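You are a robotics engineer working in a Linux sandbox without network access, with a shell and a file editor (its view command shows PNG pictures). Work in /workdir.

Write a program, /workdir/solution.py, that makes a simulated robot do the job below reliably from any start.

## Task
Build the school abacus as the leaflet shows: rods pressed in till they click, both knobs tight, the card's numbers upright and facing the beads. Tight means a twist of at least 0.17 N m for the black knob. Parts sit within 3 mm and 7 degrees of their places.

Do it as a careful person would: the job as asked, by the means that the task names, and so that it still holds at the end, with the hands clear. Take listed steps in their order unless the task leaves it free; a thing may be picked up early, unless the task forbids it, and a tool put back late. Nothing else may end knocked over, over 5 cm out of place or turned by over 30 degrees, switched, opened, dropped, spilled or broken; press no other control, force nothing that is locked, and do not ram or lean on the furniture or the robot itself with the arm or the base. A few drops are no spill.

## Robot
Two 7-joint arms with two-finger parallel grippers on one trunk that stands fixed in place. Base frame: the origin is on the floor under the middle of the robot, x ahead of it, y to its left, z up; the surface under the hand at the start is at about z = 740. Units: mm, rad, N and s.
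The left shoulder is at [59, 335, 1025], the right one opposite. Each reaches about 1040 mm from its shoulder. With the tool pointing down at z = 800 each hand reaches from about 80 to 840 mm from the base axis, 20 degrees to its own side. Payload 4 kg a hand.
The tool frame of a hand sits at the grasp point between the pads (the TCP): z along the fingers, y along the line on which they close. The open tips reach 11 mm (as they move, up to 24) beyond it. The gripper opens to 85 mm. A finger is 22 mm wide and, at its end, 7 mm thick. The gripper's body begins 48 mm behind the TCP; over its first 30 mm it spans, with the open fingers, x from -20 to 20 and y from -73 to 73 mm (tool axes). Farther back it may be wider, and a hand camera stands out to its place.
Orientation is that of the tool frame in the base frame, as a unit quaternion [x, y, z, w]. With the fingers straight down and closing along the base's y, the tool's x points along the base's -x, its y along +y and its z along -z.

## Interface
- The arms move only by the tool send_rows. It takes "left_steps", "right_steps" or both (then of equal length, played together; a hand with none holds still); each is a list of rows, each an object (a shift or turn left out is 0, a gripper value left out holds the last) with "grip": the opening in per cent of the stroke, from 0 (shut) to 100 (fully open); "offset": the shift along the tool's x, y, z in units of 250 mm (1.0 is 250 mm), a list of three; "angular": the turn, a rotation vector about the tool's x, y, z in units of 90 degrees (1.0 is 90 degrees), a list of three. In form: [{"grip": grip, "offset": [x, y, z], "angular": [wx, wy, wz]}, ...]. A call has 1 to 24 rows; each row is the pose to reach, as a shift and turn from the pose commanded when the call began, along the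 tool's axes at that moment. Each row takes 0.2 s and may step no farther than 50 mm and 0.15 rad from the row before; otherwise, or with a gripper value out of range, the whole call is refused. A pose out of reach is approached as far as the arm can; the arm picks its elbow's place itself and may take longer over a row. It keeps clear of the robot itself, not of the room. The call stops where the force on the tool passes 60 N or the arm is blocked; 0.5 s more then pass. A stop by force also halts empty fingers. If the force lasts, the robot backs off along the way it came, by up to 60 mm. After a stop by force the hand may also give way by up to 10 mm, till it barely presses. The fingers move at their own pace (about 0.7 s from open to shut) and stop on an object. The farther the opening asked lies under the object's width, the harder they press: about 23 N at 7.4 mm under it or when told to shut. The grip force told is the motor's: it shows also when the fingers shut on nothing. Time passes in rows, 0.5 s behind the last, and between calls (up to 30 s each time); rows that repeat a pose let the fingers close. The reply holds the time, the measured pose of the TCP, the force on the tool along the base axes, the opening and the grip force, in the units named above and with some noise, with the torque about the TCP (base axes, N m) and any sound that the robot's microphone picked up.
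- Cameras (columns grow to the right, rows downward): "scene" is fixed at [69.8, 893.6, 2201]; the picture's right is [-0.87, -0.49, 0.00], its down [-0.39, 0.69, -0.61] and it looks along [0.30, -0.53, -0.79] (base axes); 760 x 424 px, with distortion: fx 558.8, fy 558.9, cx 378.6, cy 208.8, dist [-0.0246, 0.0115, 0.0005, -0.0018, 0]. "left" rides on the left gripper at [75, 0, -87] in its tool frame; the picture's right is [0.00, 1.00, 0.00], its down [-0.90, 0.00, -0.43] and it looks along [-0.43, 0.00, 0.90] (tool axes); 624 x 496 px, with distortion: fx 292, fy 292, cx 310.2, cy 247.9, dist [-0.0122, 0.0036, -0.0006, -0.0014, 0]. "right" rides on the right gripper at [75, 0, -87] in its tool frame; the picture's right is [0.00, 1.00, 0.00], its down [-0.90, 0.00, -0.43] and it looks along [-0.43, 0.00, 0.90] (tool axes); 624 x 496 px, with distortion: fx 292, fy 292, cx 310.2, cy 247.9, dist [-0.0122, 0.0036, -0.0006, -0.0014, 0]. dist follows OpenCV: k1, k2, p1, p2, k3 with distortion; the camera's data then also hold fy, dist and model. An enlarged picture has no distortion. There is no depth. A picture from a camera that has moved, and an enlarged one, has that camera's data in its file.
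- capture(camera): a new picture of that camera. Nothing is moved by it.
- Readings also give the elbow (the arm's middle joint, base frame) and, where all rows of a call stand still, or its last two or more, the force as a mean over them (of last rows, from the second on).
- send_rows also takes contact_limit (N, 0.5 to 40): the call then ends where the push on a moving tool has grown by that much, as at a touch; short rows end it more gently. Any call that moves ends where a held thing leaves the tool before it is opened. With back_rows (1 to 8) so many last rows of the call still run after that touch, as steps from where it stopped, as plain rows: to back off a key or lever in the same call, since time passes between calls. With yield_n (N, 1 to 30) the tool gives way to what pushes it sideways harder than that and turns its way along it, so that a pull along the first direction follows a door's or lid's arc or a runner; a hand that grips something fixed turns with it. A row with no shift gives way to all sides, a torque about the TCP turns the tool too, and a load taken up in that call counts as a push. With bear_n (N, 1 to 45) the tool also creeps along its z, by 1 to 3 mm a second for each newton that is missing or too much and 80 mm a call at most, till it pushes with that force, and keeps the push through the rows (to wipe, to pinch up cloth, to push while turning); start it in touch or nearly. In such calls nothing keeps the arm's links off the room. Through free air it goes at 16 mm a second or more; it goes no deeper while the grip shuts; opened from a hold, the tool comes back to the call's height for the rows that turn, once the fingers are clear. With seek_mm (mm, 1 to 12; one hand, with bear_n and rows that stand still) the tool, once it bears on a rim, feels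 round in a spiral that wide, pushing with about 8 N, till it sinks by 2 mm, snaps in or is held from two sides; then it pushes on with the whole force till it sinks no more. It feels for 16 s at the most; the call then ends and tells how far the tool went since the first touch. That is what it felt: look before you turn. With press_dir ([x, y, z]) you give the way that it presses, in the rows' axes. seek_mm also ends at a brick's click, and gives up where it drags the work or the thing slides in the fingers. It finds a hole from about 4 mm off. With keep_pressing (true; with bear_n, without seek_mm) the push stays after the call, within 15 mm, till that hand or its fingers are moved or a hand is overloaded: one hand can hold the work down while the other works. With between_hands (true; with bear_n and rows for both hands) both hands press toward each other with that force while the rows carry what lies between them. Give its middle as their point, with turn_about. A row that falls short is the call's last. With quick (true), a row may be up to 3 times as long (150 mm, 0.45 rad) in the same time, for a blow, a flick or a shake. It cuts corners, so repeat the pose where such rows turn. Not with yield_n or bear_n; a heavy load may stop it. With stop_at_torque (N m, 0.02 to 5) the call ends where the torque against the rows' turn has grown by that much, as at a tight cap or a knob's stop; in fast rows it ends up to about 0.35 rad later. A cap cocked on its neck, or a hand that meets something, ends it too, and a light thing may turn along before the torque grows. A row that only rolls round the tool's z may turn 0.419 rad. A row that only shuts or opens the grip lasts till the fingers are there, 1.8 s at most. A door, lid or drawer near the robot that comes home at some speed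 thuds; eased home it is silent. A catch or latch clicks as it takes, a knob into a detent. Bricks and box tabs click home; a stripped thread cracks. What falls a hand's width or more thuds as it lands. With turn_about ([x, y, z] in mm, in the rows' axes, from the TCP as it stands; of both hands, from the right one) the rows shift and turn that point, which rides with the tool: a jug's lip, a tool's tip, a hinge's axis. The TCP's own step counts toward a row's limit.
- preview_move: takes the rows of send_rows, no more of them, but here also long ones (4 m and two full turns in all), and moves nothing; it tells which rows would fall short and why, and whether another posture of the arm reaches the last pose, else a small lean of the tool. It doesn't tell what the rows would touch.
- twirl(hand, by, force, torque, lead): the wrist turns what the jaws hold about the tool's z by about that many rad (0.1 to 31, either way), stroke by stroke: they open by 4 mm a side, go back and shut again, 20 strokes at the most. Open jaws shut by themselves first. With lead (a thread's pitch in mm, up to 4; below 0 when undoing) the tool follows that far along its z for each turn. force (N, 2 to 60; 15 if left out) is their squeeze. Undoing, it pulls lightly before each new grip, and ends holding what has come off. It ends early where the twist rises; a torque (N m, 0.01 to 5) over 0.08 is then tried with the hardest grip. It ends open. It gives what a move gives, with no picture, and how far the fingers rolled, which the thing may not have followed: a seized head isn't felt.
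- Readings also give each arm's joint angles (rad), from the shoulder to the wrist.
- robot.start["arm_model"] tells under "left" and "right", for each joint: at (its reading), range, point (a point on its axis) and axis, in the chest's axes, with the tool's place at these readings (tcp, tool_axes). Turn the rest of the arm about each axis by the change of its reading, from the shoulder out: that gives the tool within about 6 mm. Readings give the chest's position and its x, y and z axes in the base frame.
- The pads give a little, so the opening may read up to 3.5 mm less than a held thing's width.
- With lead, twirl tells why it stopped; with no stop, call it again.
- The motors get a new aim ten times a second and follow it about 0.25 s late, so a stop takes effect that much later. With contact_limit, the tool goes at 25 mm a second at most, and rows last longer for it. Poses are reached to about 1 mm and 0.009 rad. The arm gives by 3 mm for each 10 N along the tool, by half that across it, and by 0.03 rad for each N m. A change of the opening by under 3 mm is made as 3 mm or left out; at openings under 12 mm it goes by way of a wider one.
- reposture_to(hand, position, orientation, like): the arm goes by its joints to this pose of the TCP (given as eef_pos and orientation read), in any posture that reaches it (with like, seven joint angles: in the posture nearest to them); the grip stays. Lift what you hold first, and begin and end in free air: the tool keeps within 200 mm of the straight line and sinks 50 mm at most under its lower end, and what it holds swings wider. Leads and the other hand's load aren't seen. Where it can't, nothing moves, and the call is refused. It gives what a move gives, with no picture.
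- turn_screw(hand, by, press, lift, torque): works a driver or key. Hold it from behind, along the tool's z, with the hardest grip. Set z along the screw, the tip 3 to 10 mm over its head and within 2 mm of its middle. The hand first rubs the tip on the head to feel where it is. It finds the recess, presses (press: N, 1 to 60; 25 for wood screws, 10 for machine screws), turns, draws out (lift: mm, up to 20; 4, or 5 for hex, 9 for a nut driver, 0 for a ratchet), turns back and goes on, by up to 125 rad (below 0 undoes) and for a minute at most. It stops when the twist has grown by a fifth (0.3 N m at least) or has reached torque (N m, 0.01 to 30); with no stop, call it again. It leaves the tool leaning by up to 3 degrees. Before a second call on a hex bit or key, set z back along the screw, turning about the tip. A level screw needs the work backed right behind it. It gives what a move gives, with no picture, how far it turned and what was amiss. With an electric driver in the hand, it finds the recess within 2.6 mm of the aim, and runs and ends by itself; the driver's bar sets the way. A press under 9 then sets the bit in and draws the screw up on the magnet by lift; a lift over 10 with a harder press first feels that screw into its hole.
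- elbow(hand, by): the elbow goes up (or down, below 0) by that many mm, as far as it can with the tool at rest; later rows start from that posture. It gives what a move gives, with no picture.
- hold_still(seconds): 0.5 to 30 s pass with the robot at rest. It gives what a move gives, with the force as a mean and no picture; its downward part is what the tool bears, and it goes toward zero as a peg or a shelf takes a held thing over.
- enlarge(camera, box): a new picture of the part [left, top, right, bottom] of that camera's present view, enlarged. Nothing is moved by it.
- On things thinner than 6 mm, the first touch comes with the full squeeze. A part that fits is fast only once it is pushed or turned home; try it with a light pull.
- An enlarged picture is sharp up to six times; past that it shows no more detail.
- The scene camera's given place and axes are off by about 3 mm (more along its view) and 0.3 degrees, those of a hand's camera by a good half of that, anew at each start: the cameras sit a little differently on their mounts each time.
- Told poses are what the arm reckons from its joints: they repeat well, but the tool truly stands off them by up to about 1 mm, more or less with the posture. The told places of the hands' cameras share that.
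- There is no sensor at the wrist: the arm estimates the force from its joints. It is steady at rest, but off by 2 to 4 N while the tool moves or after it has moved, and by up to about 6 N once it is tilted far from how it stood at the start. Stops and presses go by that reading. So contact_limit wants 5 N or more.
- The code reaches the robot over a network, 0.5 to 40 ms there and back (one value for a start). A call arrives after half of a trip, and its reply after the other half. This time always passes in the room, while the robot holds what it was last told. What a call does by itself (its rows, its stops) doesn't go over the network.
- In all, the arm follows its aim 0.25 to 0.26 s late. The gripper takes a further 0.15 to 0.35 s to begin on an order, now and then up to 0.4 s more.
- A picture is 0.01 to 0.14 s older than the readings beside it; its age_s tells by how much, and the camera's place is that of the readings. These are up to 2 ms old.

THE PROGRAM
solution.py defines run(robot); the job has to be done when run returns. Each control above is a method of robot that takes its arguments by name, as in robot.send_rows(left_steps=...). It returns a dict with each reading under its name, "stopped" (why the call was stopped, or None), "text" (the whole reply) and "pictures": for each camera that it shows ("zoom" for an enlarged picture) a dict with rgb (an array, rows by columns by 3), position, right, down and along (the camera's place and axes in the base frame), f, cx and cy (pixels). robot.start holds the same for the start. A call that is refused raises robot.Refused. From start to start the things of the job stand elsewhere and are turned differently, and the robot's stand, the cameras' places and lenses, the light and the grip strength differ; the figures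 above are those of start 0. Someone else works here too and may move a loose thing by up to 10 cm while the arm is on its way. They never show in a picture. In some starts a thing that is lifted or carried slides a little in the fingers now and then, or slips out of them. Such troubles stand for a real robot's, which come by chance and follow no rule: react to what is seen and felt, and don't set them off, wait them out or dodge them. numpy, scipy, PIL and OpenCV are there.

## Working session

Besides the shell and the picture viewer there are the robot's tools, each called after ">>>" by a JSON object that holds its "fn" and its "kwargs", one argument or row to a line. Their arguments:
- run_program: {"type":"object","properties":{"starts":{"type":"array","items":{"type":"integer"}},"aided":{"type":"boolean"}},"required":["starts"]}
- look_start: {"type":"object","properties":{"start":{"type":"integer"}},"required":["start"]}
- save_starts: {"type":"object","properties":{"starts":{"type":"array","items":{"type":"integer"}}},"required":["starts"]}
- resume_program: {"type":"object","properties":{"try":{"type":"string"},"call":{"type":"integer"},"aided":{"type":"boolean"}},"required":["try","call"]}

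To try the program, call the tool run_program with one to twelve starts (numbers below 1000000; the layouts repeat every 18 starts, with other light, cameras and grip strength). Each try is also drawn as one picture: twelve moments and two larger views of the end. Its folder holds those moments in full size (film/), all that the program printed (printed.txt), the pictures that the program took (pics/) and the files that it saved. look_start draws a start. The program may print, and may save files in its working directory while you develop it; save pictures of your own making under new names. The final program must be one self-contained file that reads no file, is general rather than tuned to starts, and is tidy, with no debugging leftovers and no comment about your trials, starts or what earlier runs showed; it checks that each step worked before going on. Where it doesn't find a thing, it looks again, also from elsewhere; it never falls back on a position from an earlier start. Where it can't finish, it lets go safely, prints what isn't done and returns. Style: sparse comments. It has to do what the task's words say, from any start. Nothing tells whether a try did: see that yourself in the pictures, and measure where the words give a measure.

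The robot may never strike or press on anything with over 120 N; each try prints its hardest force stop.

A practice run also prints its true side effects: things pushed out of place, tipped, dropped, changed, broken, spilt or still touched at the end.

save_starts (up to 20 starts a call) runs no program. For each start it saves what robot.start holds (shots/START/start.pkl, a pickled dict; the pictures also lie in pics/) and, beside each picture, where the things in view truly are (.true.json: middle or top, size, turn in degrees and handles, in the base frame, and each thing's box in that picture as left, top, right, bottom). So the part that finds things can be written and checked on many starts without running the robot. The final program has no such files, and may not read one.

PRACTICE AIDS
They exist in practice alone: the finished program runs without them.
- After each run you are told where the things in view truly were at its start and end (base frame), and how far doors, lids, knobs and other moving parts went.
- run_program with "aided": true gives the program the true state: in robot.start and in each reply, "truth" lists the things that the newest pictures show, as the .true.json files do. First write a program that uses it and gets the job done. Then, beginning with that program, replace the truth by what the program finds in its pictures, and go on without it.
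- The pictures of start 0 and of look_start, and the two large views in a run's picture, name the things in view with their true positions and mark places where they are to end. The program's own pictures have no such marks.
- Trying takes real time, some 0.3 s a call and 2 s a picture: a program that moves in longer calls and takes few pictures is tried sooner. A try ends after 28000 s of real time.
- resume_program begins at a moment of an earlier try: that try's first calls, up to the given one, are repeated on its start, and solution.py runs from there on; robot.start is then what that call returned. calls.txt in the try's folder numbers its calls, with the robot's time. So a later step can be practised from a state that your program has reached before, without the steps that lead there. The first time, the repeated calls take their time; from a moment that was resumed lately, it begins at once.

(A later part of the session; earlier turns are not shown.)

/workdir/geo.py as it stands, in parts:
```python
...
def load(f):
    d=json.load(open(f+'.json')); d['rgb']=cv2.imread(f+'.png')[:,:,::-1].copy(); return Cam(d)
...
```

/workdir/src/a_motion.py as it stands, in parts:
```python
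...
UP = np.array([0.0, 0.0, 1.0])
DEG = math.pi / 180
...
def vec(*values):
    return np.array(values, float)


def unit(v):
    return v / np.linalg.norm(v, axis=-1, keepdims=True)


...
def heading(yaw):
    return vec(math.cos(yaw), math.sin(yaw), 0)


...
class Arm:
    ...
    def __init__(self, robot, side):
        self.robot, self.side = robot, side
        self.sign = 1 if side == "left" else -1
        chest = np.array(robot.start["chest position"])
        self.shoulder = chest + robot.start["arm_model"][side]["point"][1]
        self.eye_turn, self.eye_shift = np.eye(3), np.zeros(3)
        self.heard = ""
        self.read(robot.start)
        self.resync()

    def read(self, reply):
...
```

View /workdir/tmp/a.png

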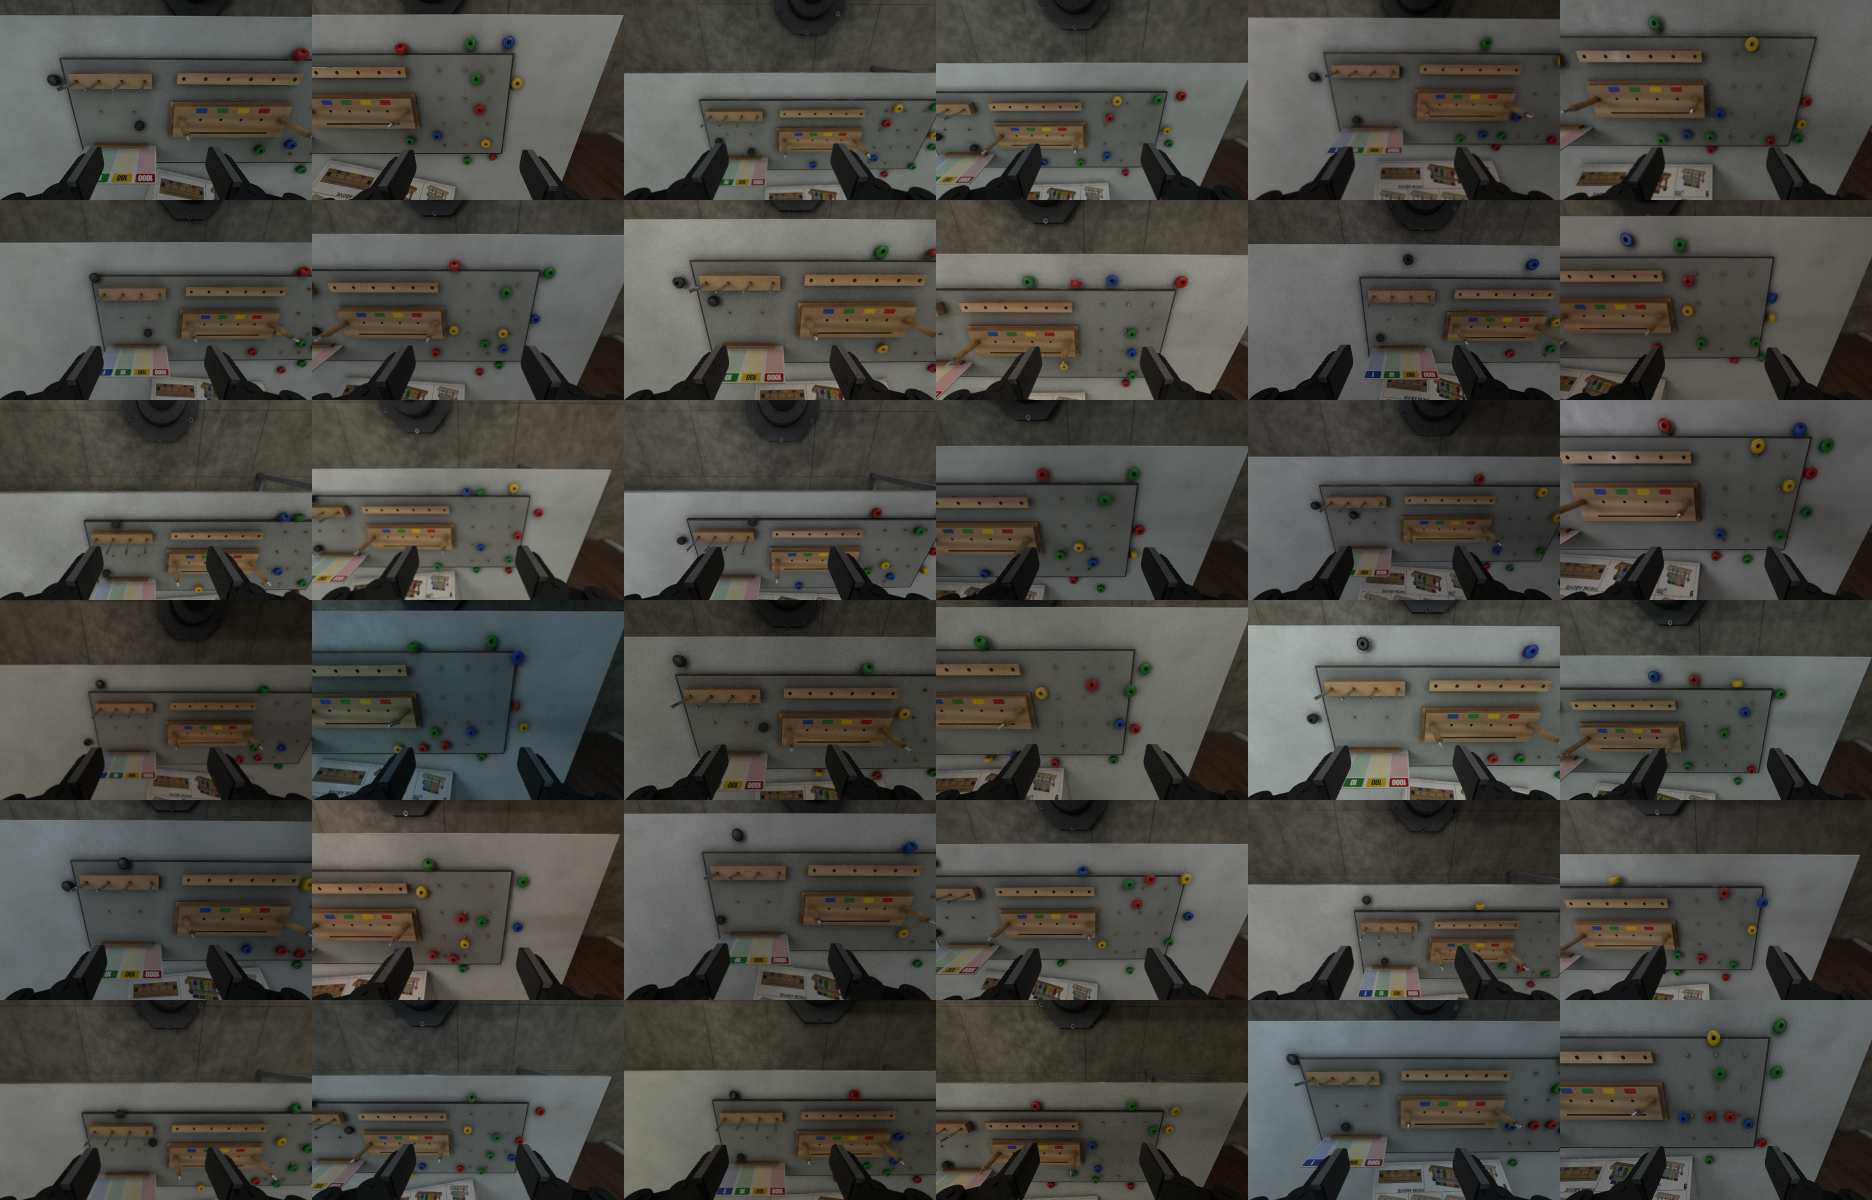

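```bash
cd /workdir; cat > src/b_vision.py <<'EOF'


# The kit, in its own frame: origin in the middle of the row of holes on the base's top,
# u toward the card's slot, v toward the red rod, w up.
BASE_TOP = 774.0
TRAY_W, TABLE_W = -22.0, -34.0
COLUMNS = {"red": 72.0, "yellow": 24.0, "green": -24.0, "blue": -72.0}
BEADS = {"red": 3, "yellow": 2, "green": 4, "blue": 2}
LABEL_U, LABEL_AREA = -23.0, 310.0
HUE_LEVEL = {"red": 0.46, "yellow": 0.56, "green": 0.2, "blue": 0.2}


class Kit(namedtuple("Kit", "origin yaw")):
    @property
    def axes(self):
        return np.column_stack([heading(self.yaw), heading(self.yaw + 90 * DEG), UP])

    def at(self, *local):
        return self.origin + np.array(local[0] if len(local) == 1 else local, float) @ self.axes.T

    def local(self, p):
        return (p - self.origin) @ self.axes


class View:
    """A picture with its camera's geometry; white is the colour that the table has in this camera."""

    def __init__(self, picture, white, turn=np.eye(3), shift=np.zeros(3)):
        self.picture = picture
        told = np.array([picture["right"], picture["down"], picture["along"]], float)
        self.told = Rotation.from_matrix(told).as_matrix()
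        self.axes = turn @ self.told
        self.eye = np.array(picture["position"]) + shift @ self.told
        self.f = picture["f"]
        self.K = np.array([[self.f, 0, picture["cx"]], [0, picture.get("fy", self.f), picture["cy"]], [0, 0, 1]])
        self.dist = np.array(picture.get("dist", np.zeros(5)), float)
        self.rgb = cv2.GaussianBlur((picture["rgb"] / white).astype(np.float32), (0, 0), 0.8)
        self.grey = self.rgb.mean(axis=2)
        self.height, self.width = self.grey.shape

    def project(self, points):
        points = np.asarray(points, float)
        c = (points - self.eye) @ self.axes.T
        x, y = np.moveaxis(c[..., :2] / np.maximum(c[..., 2:], 1.0), -1, 0)
        k1, k2, p1, p2, k3 = self.dist
        r2 = np.minimum(x * x + y * y, 3.0)
        scale = 1 + r2 * (k1 + r2 * (k2 + r2 * k3))
        x, y = (x * scale + 2 * p1 * x * y + p2 * (r2 + 2 * x * x),
                y * scale + p1 * (r2 + 2 * y * y) + 2 * p2 * x * y)
        return np.stack([self.K[0, 0] * x + self.K[0, 2], self.K[1, 1] * y + self.K[1, 2]], axis=-1)

    def sights(self, pixels):
        flat = cv2.undistortPoints(np.asarray(pixels, float).reshape(-1, 1, 2), self.K, self.dist)[:, 0]
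        return unit(np.column_stack([flat, np.ones(len(flat))])).reshape(np.shape(pixels)[:-1] + (3,))

    def rays(self, pixels):
        return self.sights(pixels) @ self.axes

    def on_level(self, pixels, z):
        rays = self.rays(pixels)
        return self.eye + rays * (z - self.eye[2]) / np.minimum(rays[..., 2:], -0.02)

    def shows(self, points, margin=2):
        x, y = np.moveaxis(self.project(points), -1, 0)
        return (x > margin) & (x < self.width - 1 - margin) & (y > margin) & (y < self.height - 1 - margin)

    def sample(self, image, points):
        pixels = self.project(points).astype(np.float32)
        rows = pixels.reshape(-1, pixels.shape[-2], 2)
        values = cv2.remap(image, rows[..., 0], rows[..., 1], cv2.INTER_LINEAR, borderMode=cv2.BORDER_REPLICATE)
        return values.reshape(pixels.shape[:-1] + image.shape[2:])

    def hue(self, colour):
        """Positive where the picture has one of the kit's four colours."""
        r, g, b = np.moveaxis(self.rgb, 2, 0)
        if colour == "red":
            share = (r - np.maximum(g, b)) / (r + 0.04)
        elif colour == "yellow":
            share = np.minimum((np.minimum(r, g) - b) / (g + 0.04), 0.56 + 2 * (g - 0.62 * r) / (r + 0.04))
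            share = np.minimum(share, 0.56 + 2 * (r - 0.9 * g) / (g + 0.04))
        elif colour == "green":
            share = (g - np.maximum(r, b)) / (g + 0.06)
        else:
            share = (b - np.maximum(r, g)) / (b + 0.06)
        return share - HUE_LEVEL[colour]


def white_of(picture):
    """The colour of the table: the brighter part of what lies in front of the hand."""
    rgb = cv2.blur(picture["rgb"], (5, 5))[:285:3, ::3].reshape(-1, 3).astype(float) + 1
    cast = np.median(rgb / rgb.mean(axis=1, keepdims=True), axis=0)
    level = (rgb / cast).min(axis=1)
    bright = level > np.percentile(level, 85)
    return np.median(rgb[bright], axis=0)


def blobs(mask, least=12):
    contours, _ = cv2.findContours(mask.astype(np.uint8), cv2.RETR_EXTERNAL, cv2.CHAIN_APPROX_NONE)
    return [c[:, 0].astype(float) for c in contours if cv2.contourArea(c) >= least]


def patches(view, colour, z):
    """Middle, area and convexity of each patch of that colour, as if it lay on the level z."""
    found = []
    for contour in blobs(view.hue(colour) > 0):
        if contour.min() < 1 or (contour.max(axis=0) > vec(view.width, view.height) - 2).any():
            continue
        middle = contour.mean(axis=0)
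        outline = view.on_level(contour + 0.5 * unit(contour - middle + 1e-6), z)[:, :2].astype(np.float32)
        m = cv2.moments(outline)
        if m["m00"] > 1:
            hull = cv2.contourArea(cv2.convexHull(outline))
            found.append((vec(m["m10"] / m["m00"], m["m01"] / m["m00"], z), m["m00"], m["m00"] / hull))
    return found


def find_kit(view):
    """The kit's rough place, from the four colour labels on the base."""
    seen = {c: [p for p, area, _ in patches(view, c, BASE_TOP) if 0.4 < area / LABEL_AREA < 1.5] for c in COLUMNS}
    best, best_error = None, 12.0
    for first, last in (("red", "blue"), ("red", "green"), ("yellow", "blue")):
        for a in seen[first]:
            for b in seen[last]:
                yaw = math.atan2(b[0] - a[0], a[1] - b[1])
                kit = Kit(np.zeros(3), yaw)
                kit = Kit((a + b) / 2 - kit.at(LABEL_U, (COLUMNS[first] + COLUMNS[last]) / 2, 0), yaw)
                error = sum(min([8.0] + [np.linalg.norm(p - kit.at(LABEL_U, v, 0)) for p in seen[c]])
                            for c, v in COLUMNS.items())
                if error < best_error and abs(yaw) < 60 * DEG:
                    best, best_error = kit, error
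    return best


def label_sights(view, kit, within=6.0):
    """For each label that shows whole: its place in the kit, and its direction in the camera's axes."""
    found = []
    for colour, v in COLUMNS.items():
        for p, area, convex in patches(view, colour, kit.origin[2]):
            if np.linalg.norm(p - kit.at(LABEL_U, v, 0)) < within and abs(area / LABEL_AREA - 1) < 0.15 \
                    and convex > 0.93:
                found.append((vec(LABEL_U, v, 0), unit(view.axes @ (p - view.eye))))
    return found


def fit_eye(views, kit):
    """How the camera truly sits on its mount, from views of the labels from several sides."""
    sights = [label_sights(view, kit, 9.0) for view in views]
    if sum(len(s) >= 2 for s in sights) < 3:
        return None

    def misfit(x):
        turn = Rotation.from_rotvec(x[:3]).as_matrix()
        place = Kit(kit.origin + x[6:9], kit.yaw + x[9])
        errors = [x[:3] / (0.15 * DEG), x[3:6] / 1.5, x[8:9] / 1.5, x[10:] / 0.2]
        for k, view in enumerate(views):
            eye = view.picture["position"] + x[3:6] @ view.told + x[10 + 3 * k:13 + 3 * k]
            errors += [np.cross(turn @ view.told @ (place.at(label) - eye), sight) / 0.08 for label, sight in sights[k]]
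        return np.concatenate(errors)

    x = least_squares(misfit, np.zeros(10 + 3 * len(views)), loss="soft_l1", f_scale=2.0, x_scale="jac").x
    return Rotation.from_rotvec(x[:3]).as_matrix(), x[3:6], Kit(kit.origin + x[6:9], kit.yaw + x[9])
EOF
cat > devlib.py <<'EOF'
import glob, json, pickle, sys, os
for _f in sorted(glob.glob('/workdir/src/*.py')): exec(compile(open(_f).read(),_f,'exec'),globals())
np.set_printoptions(precision=2,suppress=True,linewidth=200)
def pic(f):
    f=f[:-4] if f.endswith('.png') else f
    d=json.load(open(f+'.json')); d['rgb']=cv2.imread(f+'.png')[:,:,::-1].copy(); return d
def truth(i): return json.load(open(f'/workdir/shots/{i%18}/pics/000_scene.true.json'))['things']
def true_kit(i):
    rail=np.array([x for x in truth(i) if x['name']=='top rail'][0]['centre'])
    return Kit(vec(rail[0]+92,rail[1],774),0)
def u8(view,g=170): return np.clip(view.rgb*g,0,255).astype(np.uint8)
def montage(name,ims,cols,scale=1):
    H=max(a.shape[0] for a in ims); W=max(a.shape[1] for a in ims)
    ims=[np.pad(a,((0,H-a.shape[0]),(0,W-a.shape[1]),(0,0))) for a in ims]
    while len(ims)%cols: ims.append(np.zeros_like(ims[0]))
    M=np.vstack([np.hstack(ims[i:i+cols]) for i in range(0,len(ims),cols)])
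    scale=min(scale,1900/M.shape[1])
    if scale!=1: M=cv2.resize(M,None,fx=scale,fy=scale,interpolation=cv2.INTER_AREA)
    cv2.imwrite(name,M[:,:,::-1])
EOF
python3 - <<'EOF'
from devlib import *
for i in range(18):
    o=[]
    for side in ('left','right'):
        p=pic(f'shots/{i}/pics/000_{side}'); w=white_of(p); v=View(p,w); k=find_kit(v)
        o.append(f"{w} "+('none' if k is None else f"{k.origin-true_kit(i).origin} {k.yaw/DEG:.2f} n{len(label_sights(v,k))}"))
    print(i,' || '.join(o))
EOF
```

```text
0 [121. 122. 117.] [ 4.08 -4.01  0.  ] 0.19 n4 || [117. 124. 123.] [2.09 0.77 0.  ] -0.25 n4
1 [118. 123. 120.] [-2.16  0.71  0.  ] 0.03 n3 || [126. 131. 127.] [-5.42  0.29  0.  ] 0.03 n2
2 [ 99. 100.  98.] [ 0.62 -1.32  0.  ] -0.08 n3 || [126. 125. 122.] [1.54 0.03 0.  ] -0.26 n2
3 [111. 114. 113.] [-4.14 -1.08  0.  ] 0.13 n3 || [120. 124. 121.] [-2.11  0.56  0.  ] 0.34 n2
4 [137. 135. 127.] [0.57 0.98 0.  ] -0.31 n3 || [141. 140. 133.] [-0.29  0.24  0.  ] 0.13 n3
5 [103. 100.  95.] [ 1.21 -0.01  0.  ] 0.19 n3 || [113. 114. 112.] [-0.65 -0.64  0.  ] 0.00 n2
6 [135. 135. 129.] [ 0.5  -0.22  0.  ] 0.13 n0 || [131. 134. 128.] none
7 [ 96. 100.  99.] [ 0.86 -2.98  0.  ] 0.04 n3 || [129. 131. 131.] [ 1.94 -2.34  0.  ] -0.17 n2
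8 [112. 110. 109.] [-0.52 -1.23  0.  ] -0.09 n2 || [110. 112. 114.] [-1.17 -1.35  0.  ] -0.13 n3
9 [ 77.  95. 102.] [ 0.25 -2.75  0.  ] 0.01 n3 || [114. 110. 102.] [2.81 1.97 0.  ] 0.22 n0
10 [118. 118. 111.] [-3.37  0.16  0.  ] 0.21 n2 || [101. 101.  95.] [-0.97 -4.39  0.  ] -0.14 n2
11 [110. 117. 114.] [2.32 0.6  0.  ] -0.18 n2 || [158. 165. 162.] [-0.83 -1.65  0.  ] 0.06 n4
12 [121. 116. 109.] [-0.44 -4.58  0.  ] -0.29 n1 || [108. 116. 119.] [-0.2  -1.15  0.  ] -0.32 n4
13 [115. 115. 112.] [ 2.43 -1.02  0.  ] 0.31 n2 || [115. 117. 115.] [-0.89 -1.26  0.  ] -0.27 n2
14 [104. 107. 106.] [-0.24  0.84  0.  ] 0.15 n0 || [132. 133. 130.] [2.11 2.81 0.  ] -0.10 n1
15 [106. 113. 114.] [-3.55  0.6   0.  ] -0.44 n1 || [114. 115. 111.] [3.44 0.66 0.  ] 0.00 n1
16 [95. 93. 85.] [-5.54 -0.8   0.  ] 0.06 n3 || [122. 122. 112.] [-1.75 -0.93  0.  ] -0.02 n3
17 [101. 106. 107.] [0.12 0.27 0.  ] -0.08 n3 || [117. 129. 134.] [ 1.48 -1.    0.  ] 0.25 n3
```

```bash
cd /workdir && ls && cat src/a_motion.py
```

```text
dev.py
dev2.py
devlib.py
exp.py
geo.py
mont.py
pics
runs
shots
solution.py
src
start0
tmp
import math
from collections import namedtuple

import cv2
import numpy as np
from scipy.optimize import least_squares
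from scipy.spatial.transform import Rotation

UP = np.array([0.0, 0.0, 1.0])
DEG = math.pi / 180

# Robot
CAMERA_AT = np.array([75.0, 0.0, -87.0])
WRIST_BACK = 309.5
STROKE = 85.0

# yaw: the bearing of the camera's side of the tool; lean > 0 tips the fingers toward that side.
Pose = namedtuple("Pose", "p yaw lean")


class Trouble(Exception):
    """A step did not come off."""


def vec(*values):
    return np.array(values, float)


def unit(v):
    return v / np.linalg.norm(v, axis=-1, keepdims=True)


def wrap(angle):
    return (angle + math.pi) % math.tau - math.pi


def heading(yaw):
    return vec(math.cos(yaw), math.sin(yaw), 0)


def tool_axes(yaw, lean):
    ahead = heading(yaw)
    x = math.cos(lean) * ahead + math.sin(lean) * UP
    z = math.sin(lean) * ahead - math.cos(lean) * UP
    return np.column_stack([x, np.cross(z, x), z])


def shifted(pose, shift):
    return pose._replace(p=pose.p + shift)


def tip_reach(gap):
    return float(np.interp(gap, [0, 20, 28, 35, 45, 60, 85], [24, 24, 23.6, 22.8, 21.5, 18.6, 11]))


class Arm:
    """One arm; it keeps track of the commanded pose, from which all rows count."""

    def __init__(self, robot, side):
        self.robot, self.side = robot, side
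        self.sign = 1 if side == "left" else -1
        chest = np.array(robot.start["chest position"])
        self.shoulder = chest + robot.start["arm_model"][side]["point"][1]
        self.eye_turn, self.eye_shift = np.eye(3), np.zeros(3)
        self.heard = ""
        self.read(robot.start)
        self.resync()

    def read(self, reply):
        self.reply = reply
        self.p = np.array(reply[self.side + "_eef_pos"], float)
        self.axes = Rotation.from_quat(reply[self.side + "_orientation"]).as_matrix()
        self.force = np.array(reply[self.side + "_contact_force"], float)
        self.gap = reply[self.side + "_finger_gap"]
        self.squeeze = reply[self.side + "_grasp_force"]
        self.heard += "".join(s for s in reply["text"].splitlines() if s.startswith("heard"))
        return reply

    def resync(self):
        y, z = self.axes[:, 1], self.axes[:, 2]
        yaw = math.atan2(y[0], -y[1])
        # The last joint tells which way round the wrist is wound.
        wound = self.bearing(self.p) - self.sign * self.reply[self.side + "_joint angles"][6]
        self.aim = Pose(self.p.copy(), wound + wrap(yaw - wound), math.atan2(z @ heading(yaw), -z[2]))
        self.aim_axes = self.axes.copy()
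        self.samples = 1

    def bearing(self, p):
        return math.atan2(p[1] - self.shoulder[1], p[0] - self.shoulder[0])

    def stretch(self, pose):
        wrist = pose.p - WRIST_BACK * tool_axes(pose.yaw, pose.lean)[:, 2]
        return np.linalg.norm(wrist - self.shoulder)

    def row(self, pose, gap=None):
        turn = Rotation.from_matrix(self.aim_axes.T @ tool_axes(pose.yaw, pose.lean)).as_rotvec()
        row = {"offset": (self.aim_axes.T @ (pose.p - self.aim.p) / 250).tolist(),
               "angular": (turn / (90 * DEG)).tolist()}
        if gap is not None:
            row["grip"] = float(np.clip(100 * gap / STROKE, 0, 100))
        return row

    def move(self, *goals, pace=40.0, gap=None, dwell=0, **options):
        """Go through the goals on straight lines; False if the arm was stopped or fell short."""
        path, last = [], self.aim
        for goal in goals:
            turn = math.hypot(goal.yaw - last.yaw, goal.lean - last.lean)
            count = max(1, math.ceil(max(np.linalg.norm(goal.p - last.p) / pace, turn / 0.125)))
            path += [Pose(*(a + (b - a) * k / count for a, b in zip(last, goal))) for k in range(1, count + 1)]
            if goal is not goals[-1]:
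                path.append(goal)
            last = goal
        path += [last] * dwell
        while path:
            part, path, begin = path[:24], path[24:], self.aim
            rows = [self.row(pose, gap) for pose in part]
            reply = self.read(self.robot.send_rows(**{self.side + "_steps": rows}, **options))
            if reply["stopped"] or "out of reach" in reply["text"] or "bear_n" in options:
                self.resync()
                return False
            self.aim, self.aim_axes = part[-1], tool_axes(part[-1].yaw, part[-1].lean)
            if np.linalg.norm(self.force) < 5 and np.linalg.norm(self.aim.p - begin.p) > 3:
                self.trim()
        return True

    def trim(self):
        """In free air the measured pose scatters round the commanded one."""
        self.samples = 1 if np.linalg.norm(self.p - self.aim.p) > 2.5 else min(self.samples + 1, 8)
        turn = Rotation.from_matrix(self.axes @ self.aim_axes.T).as_rotvec()
        self.aim = shifted(self.aim, (self.p - self.aim.p) / self.samples)
        self.aim_axes = Rotation.from_rotvec(turn / self.samples).as_matrix() @ self.aim_axes

    def grip(self, gap):
        rows = [{"grip": float(np.clip(100 * gap / STROKE, 0, 100))}]
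        self.read(self.robot.send_rows(**{self.side + "_steps": rows}))
```

```bash
cd /workdir && cat src/b_vision.py && cat devlib.py dev2.py && cat exp.py
```

```text
# The kit, in its own frame: origin in the middle of the row of holes on the base's top,
# u toward the card's slot, v toward the red rod, w up.
BASE_TOP = 774.0
TRAY_W, TABLE_W = -22.0, -34.0
COLUMNS = {"red": 72.0, "yellow": 24.0, "green": -24.0, "blue": -72.0}
BEADS = {"red": 3, "yellow": 2, "green": 4, "blue": 2}
LABEL_U, LABEL_AREA = -23.0, 310.0
HUE_LEVEL = {"red": 0.46, "yellow": 0.56, "green": 0.2, "blue": 0.2}


class Kit(namedtuple("Kit", "origin yaw")):
    @property
    def axes(self):
        return np.column_stack([heading(self.yaw), heading(self.yaw + 90 * DEG), UP])

    def at(self, *local):
        return self.origin + np.array(local[0] if len(local) == 1 else local, float) @ self.axes.T

    def local(self, p):
        return (p - self.origin) @ self.axes


class View:
    """A picture with its camera's geometry; white is the colour that the table has in this camera."""

    def __init__(self, picture, white, turn=np.eye(3), shift=np.zeros(3)):
        self.picture = picture
        told = np.array([picture["right"], picture["down"], picture["along"]], float)
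        self.told = Rotation.from_matrix(told).as_matrix()
        self.axes = turn @ self.told
        self.eye = np.array(picture["position"]) + shift @ self.told
        self.f = picture["f"]
        self.K = np.array([[self.f, 0, picture["cx"]], [0, picture.get("fy", self.f), picture["cy"]], [0, 0, 1]])
        self.dist = np.array(picture.get("dist", np.zeros(5)), float)
        self.rgb = cv2.GaussianBlur((picture["rgb"] / white).astype(np.float32), (0, 0), 0.8)
        self.grey = self.rgb.mean(axis=2)
        self.height, self.width = self.grey.shape

    def project(self, points):
        points = np.asarray(points, float)
        c = (points - self.eye) @ self.axes.T
        x, y = np.moveaxis(c[..., :2] / np.maximum(c[..., 2:], 1.0), -1, 0)
        k1, k2, p1, p2, k3 = self.dist
        r2 = np.minimum(x * x + y * y, 3.0)
        scale = 1 + r2 * (k1 + r2 * (k2 + r2 * k3))
        x, y = (x * scale + 2 * p1 * x * y + p2 * (r2 + 2 * x * x),
                y * scale + p1 * (r2 + 2 * y * y) + 2 * p2 * x * y)
        return np.stack([self.K[0, 0] * x + self.K[0, 2], self.K[1, 1] * y + self.K[1, 2]], axis=-1)

    def sights(self, pixels):
        flat = cv2.undistortPoints(np.asarray(pixels, float).reshape(-1, 1, 2), self.K, self.dist)[:, 0]
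        return unit(np.column_stack([flat, np.ones(len(flat))])).reshape(np.shape(pixels)[:-1] + (3,))

    def rays(self, pixels):
        return self.sights(pixels) @ self.axes

    def on_level(self, pixels, z):
        rays = self.rays(pixels)
        return self.eye + rays * (z - self.eye[2]) / np.minimum(rays[..., 2:], -0.02)

    def shows(self, points, margin=2):
        x, y = np.moveaxis(self.project(points), -1, 0)
        return (x > margin) & (x < self.width - 1 - margin) & (y > margin) & (y < self.height - 1 - margin)

    def sample(self, image, points):
        pixels = self.project(points).astype(np.float32)
        rows = pixels.reshape(-1, pixels.shape[-2], 2)
        values = cv2.remap(image, rows[..., 0], rows[..., 1], cv2.INTER_LINEAR, borderMode=cv2.BORDER_REPLICATE)
        return values.reshape(pixels.shape[:-1] + image.shape[2:])

    def hue(self, colour):
        """Positive where the picture has one of the kit's four colours."""
        r, g, b = np.moveaxis(self.rgb, 2, 0)
        if colour == "red":
            share = (r - np.maximum(g, b)) / (r + 0.04)
        elif colour == "yellow":
            share = np.minimum((np.minimum(r, g) - b) / (g + 0.04), 0.56 + 2 * (g - 0.62 * r) / (r + 0.04))
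            share = np.minimum(share, 0.56 + 2 * (r - 0.9 * g) / (g + 0.04))
        elif colour == "green":
            share = (g - np.maximum(r, b)) / (g + 0.06)
        else:
            share = (b - np.maximum(r, g)) / (b + 0.06)
        return share - HUE_LEVEL[colour]


def white_of(picture):
    """The colour of the table: the brighter part of what lies in front of the hand."""
    rgb = cv2.blur(picture["rgb"], (5, 5))[:285:3, ::3].reshape(-1, 3).astype(float) + 1
    cast = np.median(rgb / rgb.mean(axis=1, keepdims=True), axis=0)
    level = (rgb / cast).min(axis=1)
    bright = level > np.percentile(level, 85)
    return np.median(rgb[bright], axis=0)


def blobs(mask, least=12):
    contours, _ = cv2.findContours(mask.astype(np.uint8), cv2.RETR_EXTERNAL, cv2.CHAIN_APPROX_NONE)
    return [c[:, 0].astype(float) for c in contours if cv2.contourArea(c) >= least]


def patches(view, colour, z):
    """Middle, area and convexity of each patch of that colour, as if it lay on the level z."""
    found = []
    for contour in blobs(view.hue(colour) > 0):
        if contour.min() < 1 or (contour.max(axis=0) > vec(view.width, view.height) - 2).any():
            continue
        middle = contour.mean(axis=0)
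        outline = view.on_level(contour + 0.5 * unit(contour - middle + 1e-6), z)[:, :2].astype(np.float32)
        m = cv2.moments(outline)
        if m["m00"] > 1:
            hull = cv2.contourArea(cv2.convexHull(outline))
            found.append((vec(m["m10"] / m["m00"], m["m01"] / m["m00"], z), m["m00"], m["m00"] / hull))
    return found


def find_kit(view):
    """The kit's rough place, from the four colour labels on the base."""
    seen = {c: [p for p, area, _ in patches(view, c, BASE_TOP) if 0.4 < area / LABEL_AREA < 1.5] for c in COLUMNS}
    best, best_error = None, 12.0
    for first, last in (("red", "blue"), ("red", "green"), ("yellow", "blue")):
        for a in seen[first]:
            for b in seen[last]:
                yaw = math.atan2(b[0] - a[0], a[1] - b[1])
                kit = Kit(np.zeros(3), yaw)
                kit = Kit((a + b) / 2 - kit.at(LABEL_U, (COLUMNS[first] + COLUMNS[last]) / 2, 0), yaw)
                error = sum(min([8.0] + [np.linalg.norm(p - kit.at(LABEL_U, v, 0)) for p in seen[c]])
                            for c, v in COLUMNS.items())
                if error < best_error and abs(yaw) < 60 * DEG:
                    best, best_error = kit, error
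    return best


def label_sights(view, kit, within=6.0):
    """For each label that shows whole: its place in the kit, and its direction in the camera's axes."""
    found = []
    for colour, v in COLUMNS.items():
        for p, area, convex in patches(view, colour, kit.origin[2]):
            if np.linalg.norm(p - kit.at(LABEL_U, v, 0)) < within and abs(area / LABEL_AREA - 1) < 0.15 \
                    and convex > 0.93:
                found.append((vec(LABEL_U, v, 0), unit(view.axes @ (p - view.eye))))
    return found


def fit_eye(views, kit):
    """How the camera truly sits on its mount, from views of the labels from several sides."""
    sights = [label_sights(view, kit, 9.0) for view in views]
    if sum(len(s) >= 2 for s in sights) < 3:
        return None

    def misfit(x):
        turn = Rotation.from_rotvec(x[:3]).as_matrix()
        place = Kit(kit.origin + x[6:9], kit.yaw + x[9])
        errors = [x[:3] / (0.15 * DEG), x[3:6] / 1.5, x[8:9] / 1.5, x[10:] / 0.2]
        for k, view in enumerate(views):
            eye = view.picture["position"] + x[3:6] @ view.told + x[10 + 3 * k:13 + 3 * k]
            errors += [np.cross(turn @ view.told @ (place.at(label) - eye), sight) / 0.08 for label, sight in sights[k]]
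        return np.concatenate(errors)

    x = least_squares(misfit, np.zeros(10 + 3 * len(views)), loss="soft_l1", f_scale=2.0, x_scale="jac").x
    return Rotation.from_rotvec(x[:3]).as_matrix(), x[3:6], Kit(kit.origin + x[6:9], kit.yaw + x[9])
import glob, json, pickle, sys, os
for _f in sorted(glob.glob('/workdir/src/*.py')): exec(compile(open(_f).read(),_f,'exec'),globals())
np.set_printoptions(precision=2,suppress=True,linewidth=200)
def pic(f):
    f=f[:-4] if f.endswith('.png') else f
    d=json.load(open(f+'.json')); d['rgb']=cv2.imread(f+'.png')[:,:,::-1].copy(); return d
def truth(i): return json.load(open(f'/workdir/shots/{i%18}/pics/000_scene.true.json'))['things']
def true_kit(i):
    rail=np.array([x for x in truth(i) if x['name']=='top rail'][0]['centre'])
    return Kit(vec(rail[0]+92,rail[1],774),0)
def u8(view,g=170): return np.clip(view.rgb*g,0,255).astype(np.uint8)
def montage(name,ims,cols,scale=1):
    H=max(a.shape[0] for a in ims); W=max(a.shape[1] for a in ims)
    ims=[np.pad(a,((0,H-a.shape[0]),(0,W-a.shape[1]),(0,0))) for a in ims]
    while len(ims)%cols: ims.append(np.zeros_like(ims[0]))
    M=np.vstack([np.hstack(ims[i:i+cols]) for i in range(0,len(ims),cols)])
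    scale=min(scale,1900/M.shape[1])
    if scale!=1: M=cv2.resize(M,None,fx=scale,fy=scale,interpolation=cv2.INTER_AREA)
    cv2.imwrite(name,M[:,:,::-1])
import time as _t
def show(a,tag=''):
    r=a.reply
    extra=[l for l in r['text'].split('\n') if not l.startswith(('left_','right_','chest','time_s','left joints','right joints'))]
    print(tag,a.side[0],a.p,'e',np.round(a.p-a.aim.p,1),'F',a.force,'M',r[a.side+'_moment'],'gap',a.gap,a.squeeze,' | '.join(extra)[:200])
def P(x,y,z,yaw,lean=0): return Pose(vec(x,y,z),yaw*DEG,lean*DEG)
def cap(a): return a.robot.capture(camera=a.side)
def zoomat(a,X,k=4):
    c=a.axes.T@(np.array(X)-a.p)-CAMERA_AT
    al=np.array([-0.4319,0,0.9019]); dn=np.array([-0.9019,0,-0.4319])
    u=310+292*c[1]/(c@al); v=248+292*(c@dn)/(c@al)
    w,hh=312/k,248/k
    u=np.clip(u,w,624-w); v=np.clip(v,hh,496-hh)
    return a.robot.enlarge(camera=a.side,box=[int(round(b)) for b in (u-w,v-hh,u+w,v+hh)])
def run(robot):
    t0=_t.time()
    L,R=Arm(robot,'left'),Arm(robot,'right')
    def tr(r,n): print([(t['centre'],t['yaw'],t['tilt'],t['foot_top_z']) for t in r['truth'] if n in t['name']])
    def kn():
        g=R.aim
        R.move(shifted(g,45*UP)); tr(cap(R),'knob'); R.move(g)
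    R.move(P(551,-179,884,0))
    kn()
    R.move(P(551,-179,960,0),P(560,-330,960,0,10),gap=30); tr(cap(R),'card'); zoomat(R,vec(646,-330,850),1.5)
    R.move(P(644,-330,930,90)); tr(cap(R),'card'); zoomat(R,vec(646,-280,850),3)
    R.move(P(644,-330,874,90),pace=20); R.grip(0); show(R,'card')
    R.move(P(644,-330,920,90),pace=15); tr(cap(R),'card'); show(R)
    R.move(P(586.5,-330,920,90),P(586.5,-61,920,90),P(586.5,-61,902,90)); tr(cap(R),'card'); zoomat(R,vec(587,20,774),4)
    R.move(P(586.5,-61,875,90),pace=2,contact_limit=5); show(R,'card in'); zoomat(R,vec(587,20,774),4)
    R.grip(20); R.move(P(586.5,-61,960,90)); tr(cap(R),'card')
    R.move(P(551,-179,960,0),P(551,-179,884,0),gap=36)
    for tq in (0.25,0.35,0.5,0.8):
        r=R.read(robot.twirl(hand='right',by=2,force=15,torque=tq,lead=1.0)); R.resync(); show(R,'twirl %.2f'%tq); print(r['time_s'])
        R.move(R.aim._replace(p=vec(551,-179,884),lean=0))
        kn()
    print(_t.time()-t0)
```

View /workdir/start0/pics/000_scene.png

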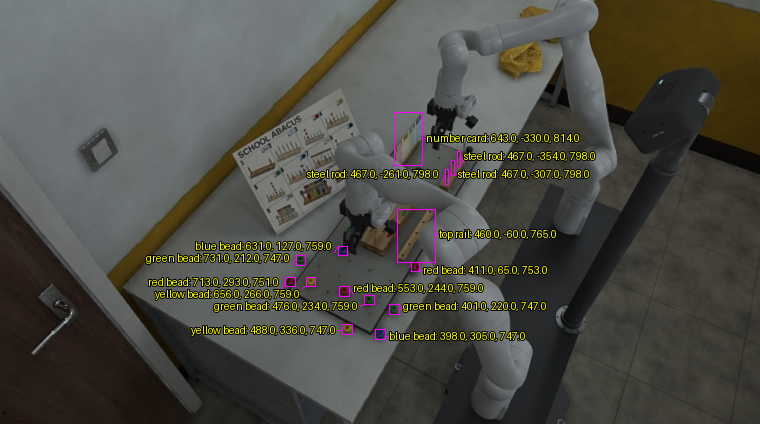

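```bash
cd /workdir && ls runs && ls shots/0 shots/0/pics && cat shots/0/pics/000_scene.true.json | head -c 5000; cat mont.py; ls tmp
```

```text
002_start6
003_start6
004_start0
005_start0
006_start0
007_start0
008_start10
009_start0
010_start0
011_start0
012_start0
013_start0
shots/0:
pics
start.pkl

shots/0/pics:
000_left.json
000_left.png
000_left.true.json
000_right.json
000_right.png
000_right.true.json
000_scene.json
000_scene.png
000_scene.true.json
{"time_s": 0.0, "things": [{"name": "red bead", "centre": [553.0, 244.0, 759.0], "size": [28.0, 28.0, 14.0], "yaw": -9.0, "tilt": 0, "foot_top_z": [752.0, 766.0], "box": [339, 286, 349, 296]}, {"name": "red bead", "centre": [713.0, 293.0, 751.0], "size": [28.0, 28.0, 14.0], "yaw": 56.0, "tilt": 34, "foot_top_z": [736.0, 767.0], "box": [285, 277, 295, 286]}, {"name": "red bead", "centre": [411.0, 65.0, 753.0], "size": [28.0, 28.0, 14.0], "yaw": -75.0, "tilt": 51, "foot_top_z": [734.0, 771.0], "box": [411, 262, 419, 271]}, {"name": "yellow bead", "centre": [488.0, 336.0, 747.0], "size": [28.0, 28.0, 14.0], "yaw": 134.0, "tilt": 0, "foot_top_z": [740.0, 754.0], "box": [342, 324, 352, 334]}, {"name": "yellow bead", "centre": [656.0, 266.0, 759.0], "size": [28.0, 28.0, 14.0], "yaw": 162.0, "tilt": 0, "foot_top_z": [752.0, 766.0], "box": [306, 277, 315, 286]}, {"name": "green bead", "centre": [731.0, 212.0, 747.0], "size": [28.0, 28.0, 14.0], "yaw": 38.0, "tilt": 0, "foot_top_z": [740.0, 754.0], "box": [296, 255, 305, 265]}, {"name": "green bead", "centre": [401.0, 220.0, 747.0], "size": [28.0, 28.0, 14.0], "yaw": 69.0, "tilt": 0, "foot_top_z": [740.0, 754.0], "box": [389, 304, 399, 314]}, {"name": "green bead", "centre": [476.0, 234.0, 759.0], "size": [28.0, 28.0, 14.0], "yaw": 78.0, "tilt": 0, "foot_top_z": [752.0, 766.0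], "box": [364, 295, 374, 304]}, {"name": "green bead", "centre": [648.0, 48.0, 759.0], "size": [28.0, 28.0, 14.0], "yaw": 95.0, "tilt": 0, "foot_top_z": [752.0, 766.0]}, {"name": "blue bead", "centre": [398.0, 305.0, 747.0], "size": [28.0, 28.0, 14.0], "yaw": -116.0, "tilt": 0, "foot_top_z": [740.0, 754.0], "box": [375, 329, 385, 339]}, {"name": "blue bead", "centre": [631.0, 127.0, 759.0], "size": [28.0, 28.0, 14.0], "yaw": 88.0, "tilt": 0, "foot_top_z": [752.0, 766.0], "box": [338, 246, 347, 255]}, {"name": "top rail", "centre": [460.0, -60.0, 765.0], "size": [264.0, 22.0, 10.0], "yaw": -90.0, "tilt": 0, "foot_top_z": [760.0, 770.0], "box": [397, 209, 435, 262]}, {"name": "number card", "centre": [643.0, -330.0, 814.0], "size": [190.0, 3.0, 125.0], "yaw": -90.0, "tilt": 3, "foot_top_z": [752.0, 877.0], "box": [394, 112, 422, 165]}, {"name": "steel rod", "centre": [467.0, -261.0, 798.0], "size": [6.0, 6.0, 92.0], "yaw": -90.0, "tilt": 2, "foot_top_z": [752.0, 844.0], "box": [445, 169, 448, 184]}, {"name": "steel rod", "centre": [467.0, -307.0, 798.0], "size": [6.0, 6.0, 92.0], "yaw": -90.0, "tilt": 2, "foot_top_z": [752.0, 844.0], "box": [451, 160, 454, 175]}, {"name": "steel rod", "centre": [467.0, -354.0, 798.0], "size": [6.0, 6.0, 92.0], "yaw": -90.0, "tilt": 2, "foot_top_z": [752.0, 844.0], "box": [457, 151, 460, 166]}]}import sys, cv2, numpy as np, glob
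# mont.py out cols gain files...
out,cols,gain=sys.argv[1],int(sys.argv[2]),float(sys.argv[3])
ims=[]
for f in sys.argv[4:]:
    a=cv2.imread(f); a=np.clip(a*gain,0,255).astype(np.uint8)
    cv2.putText(a,f.split('/')[-1][:-4],(4,14),0,0.5,(0,255,255),1); ims.append(a)
H=max(a.shape[0] for a in ims); W=max(a.shape[1] for a in ims)
ims=[np.pad(a,((0,H-a.shape[0]),(0,W-a.shape[1]),(0,0))) for a in ims]
while len(ims)%cols: ims.append(np.zeros_like(ims[0]))
M=np.vstack([np.hstack(ims[i:i+cols]) for i in range(0,len(ims),cols)])
if M.shape[1]>1900: M=cv2.resize(M,None,fx=1900/M.shape[1],fy=1900/M.shape[1],interpolation=cv2.INTER_AREA)
cv2.imwrite(out,M)
a.png
b.png
c.png
col.py
grip.py
scenes0.png
scenes1.png
scenes2.png
```

```bash
cd /workdir && for r in runs/*; do echo $r $(ls $r/pics | grep png | wc -l) $(ls $r); done; ls runs/008_start10/pics; cat runs/008_start10/calls.txt | cut -c1-150 | head -60
```

```text
runs/002_start6 10 calls.txt film film.png pics printed.txt solution.py
runs/003_start6 9 calls.txt film film.png pics printed.txt solution.py
runs/004_start0 24 calls.txt film film.png pics printed.txt solution.py
runs/005_start0 9 calls.txt film film.png pics printed.txt solution.py
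runs/006_start0 5 calls.txt film film.png pics printed.txt solution.py
runs/007_start0 7 calls.txt film film.png pics printed.txt solution.py
runs/008_start10 7 calls.txt film film.png pics printed.txt solution.py
runs/009_start0 12 calls.txt film film.png pics printed.txt solution.py
runs/010_start0 11 calls.txt film film.png pics printed.txt solution.py
runs/011_start0 8 calls.txt film film.png pics printed.txt solution.py
runs/012_start0 5 calls.txt film film.png pics printed.txt solution.py
runs/013_start0 15 calls.txt film film.png pics printed.txt solution.py
000_left.json
000_left.png
000_right.json
000_right.png
000_scene.json
000_scene.png
006_zoom.json
006_zoom.png
008_zoom.json
008_zoom.png
010_zoom.json
010_zoom.png
013_zoom.json
013_zoom.png
1 5.4 s send_rows
2 8.7 s send_rows
3 13.3 s send_rows
4 13.3 s enlarge
5 14.6 s send_rows
6 14.6 s enlarge
7 16.5 s send_rows
8 16.5 s enlarge
9 20.3 s send_rows
10 20.3 s enlarge
```

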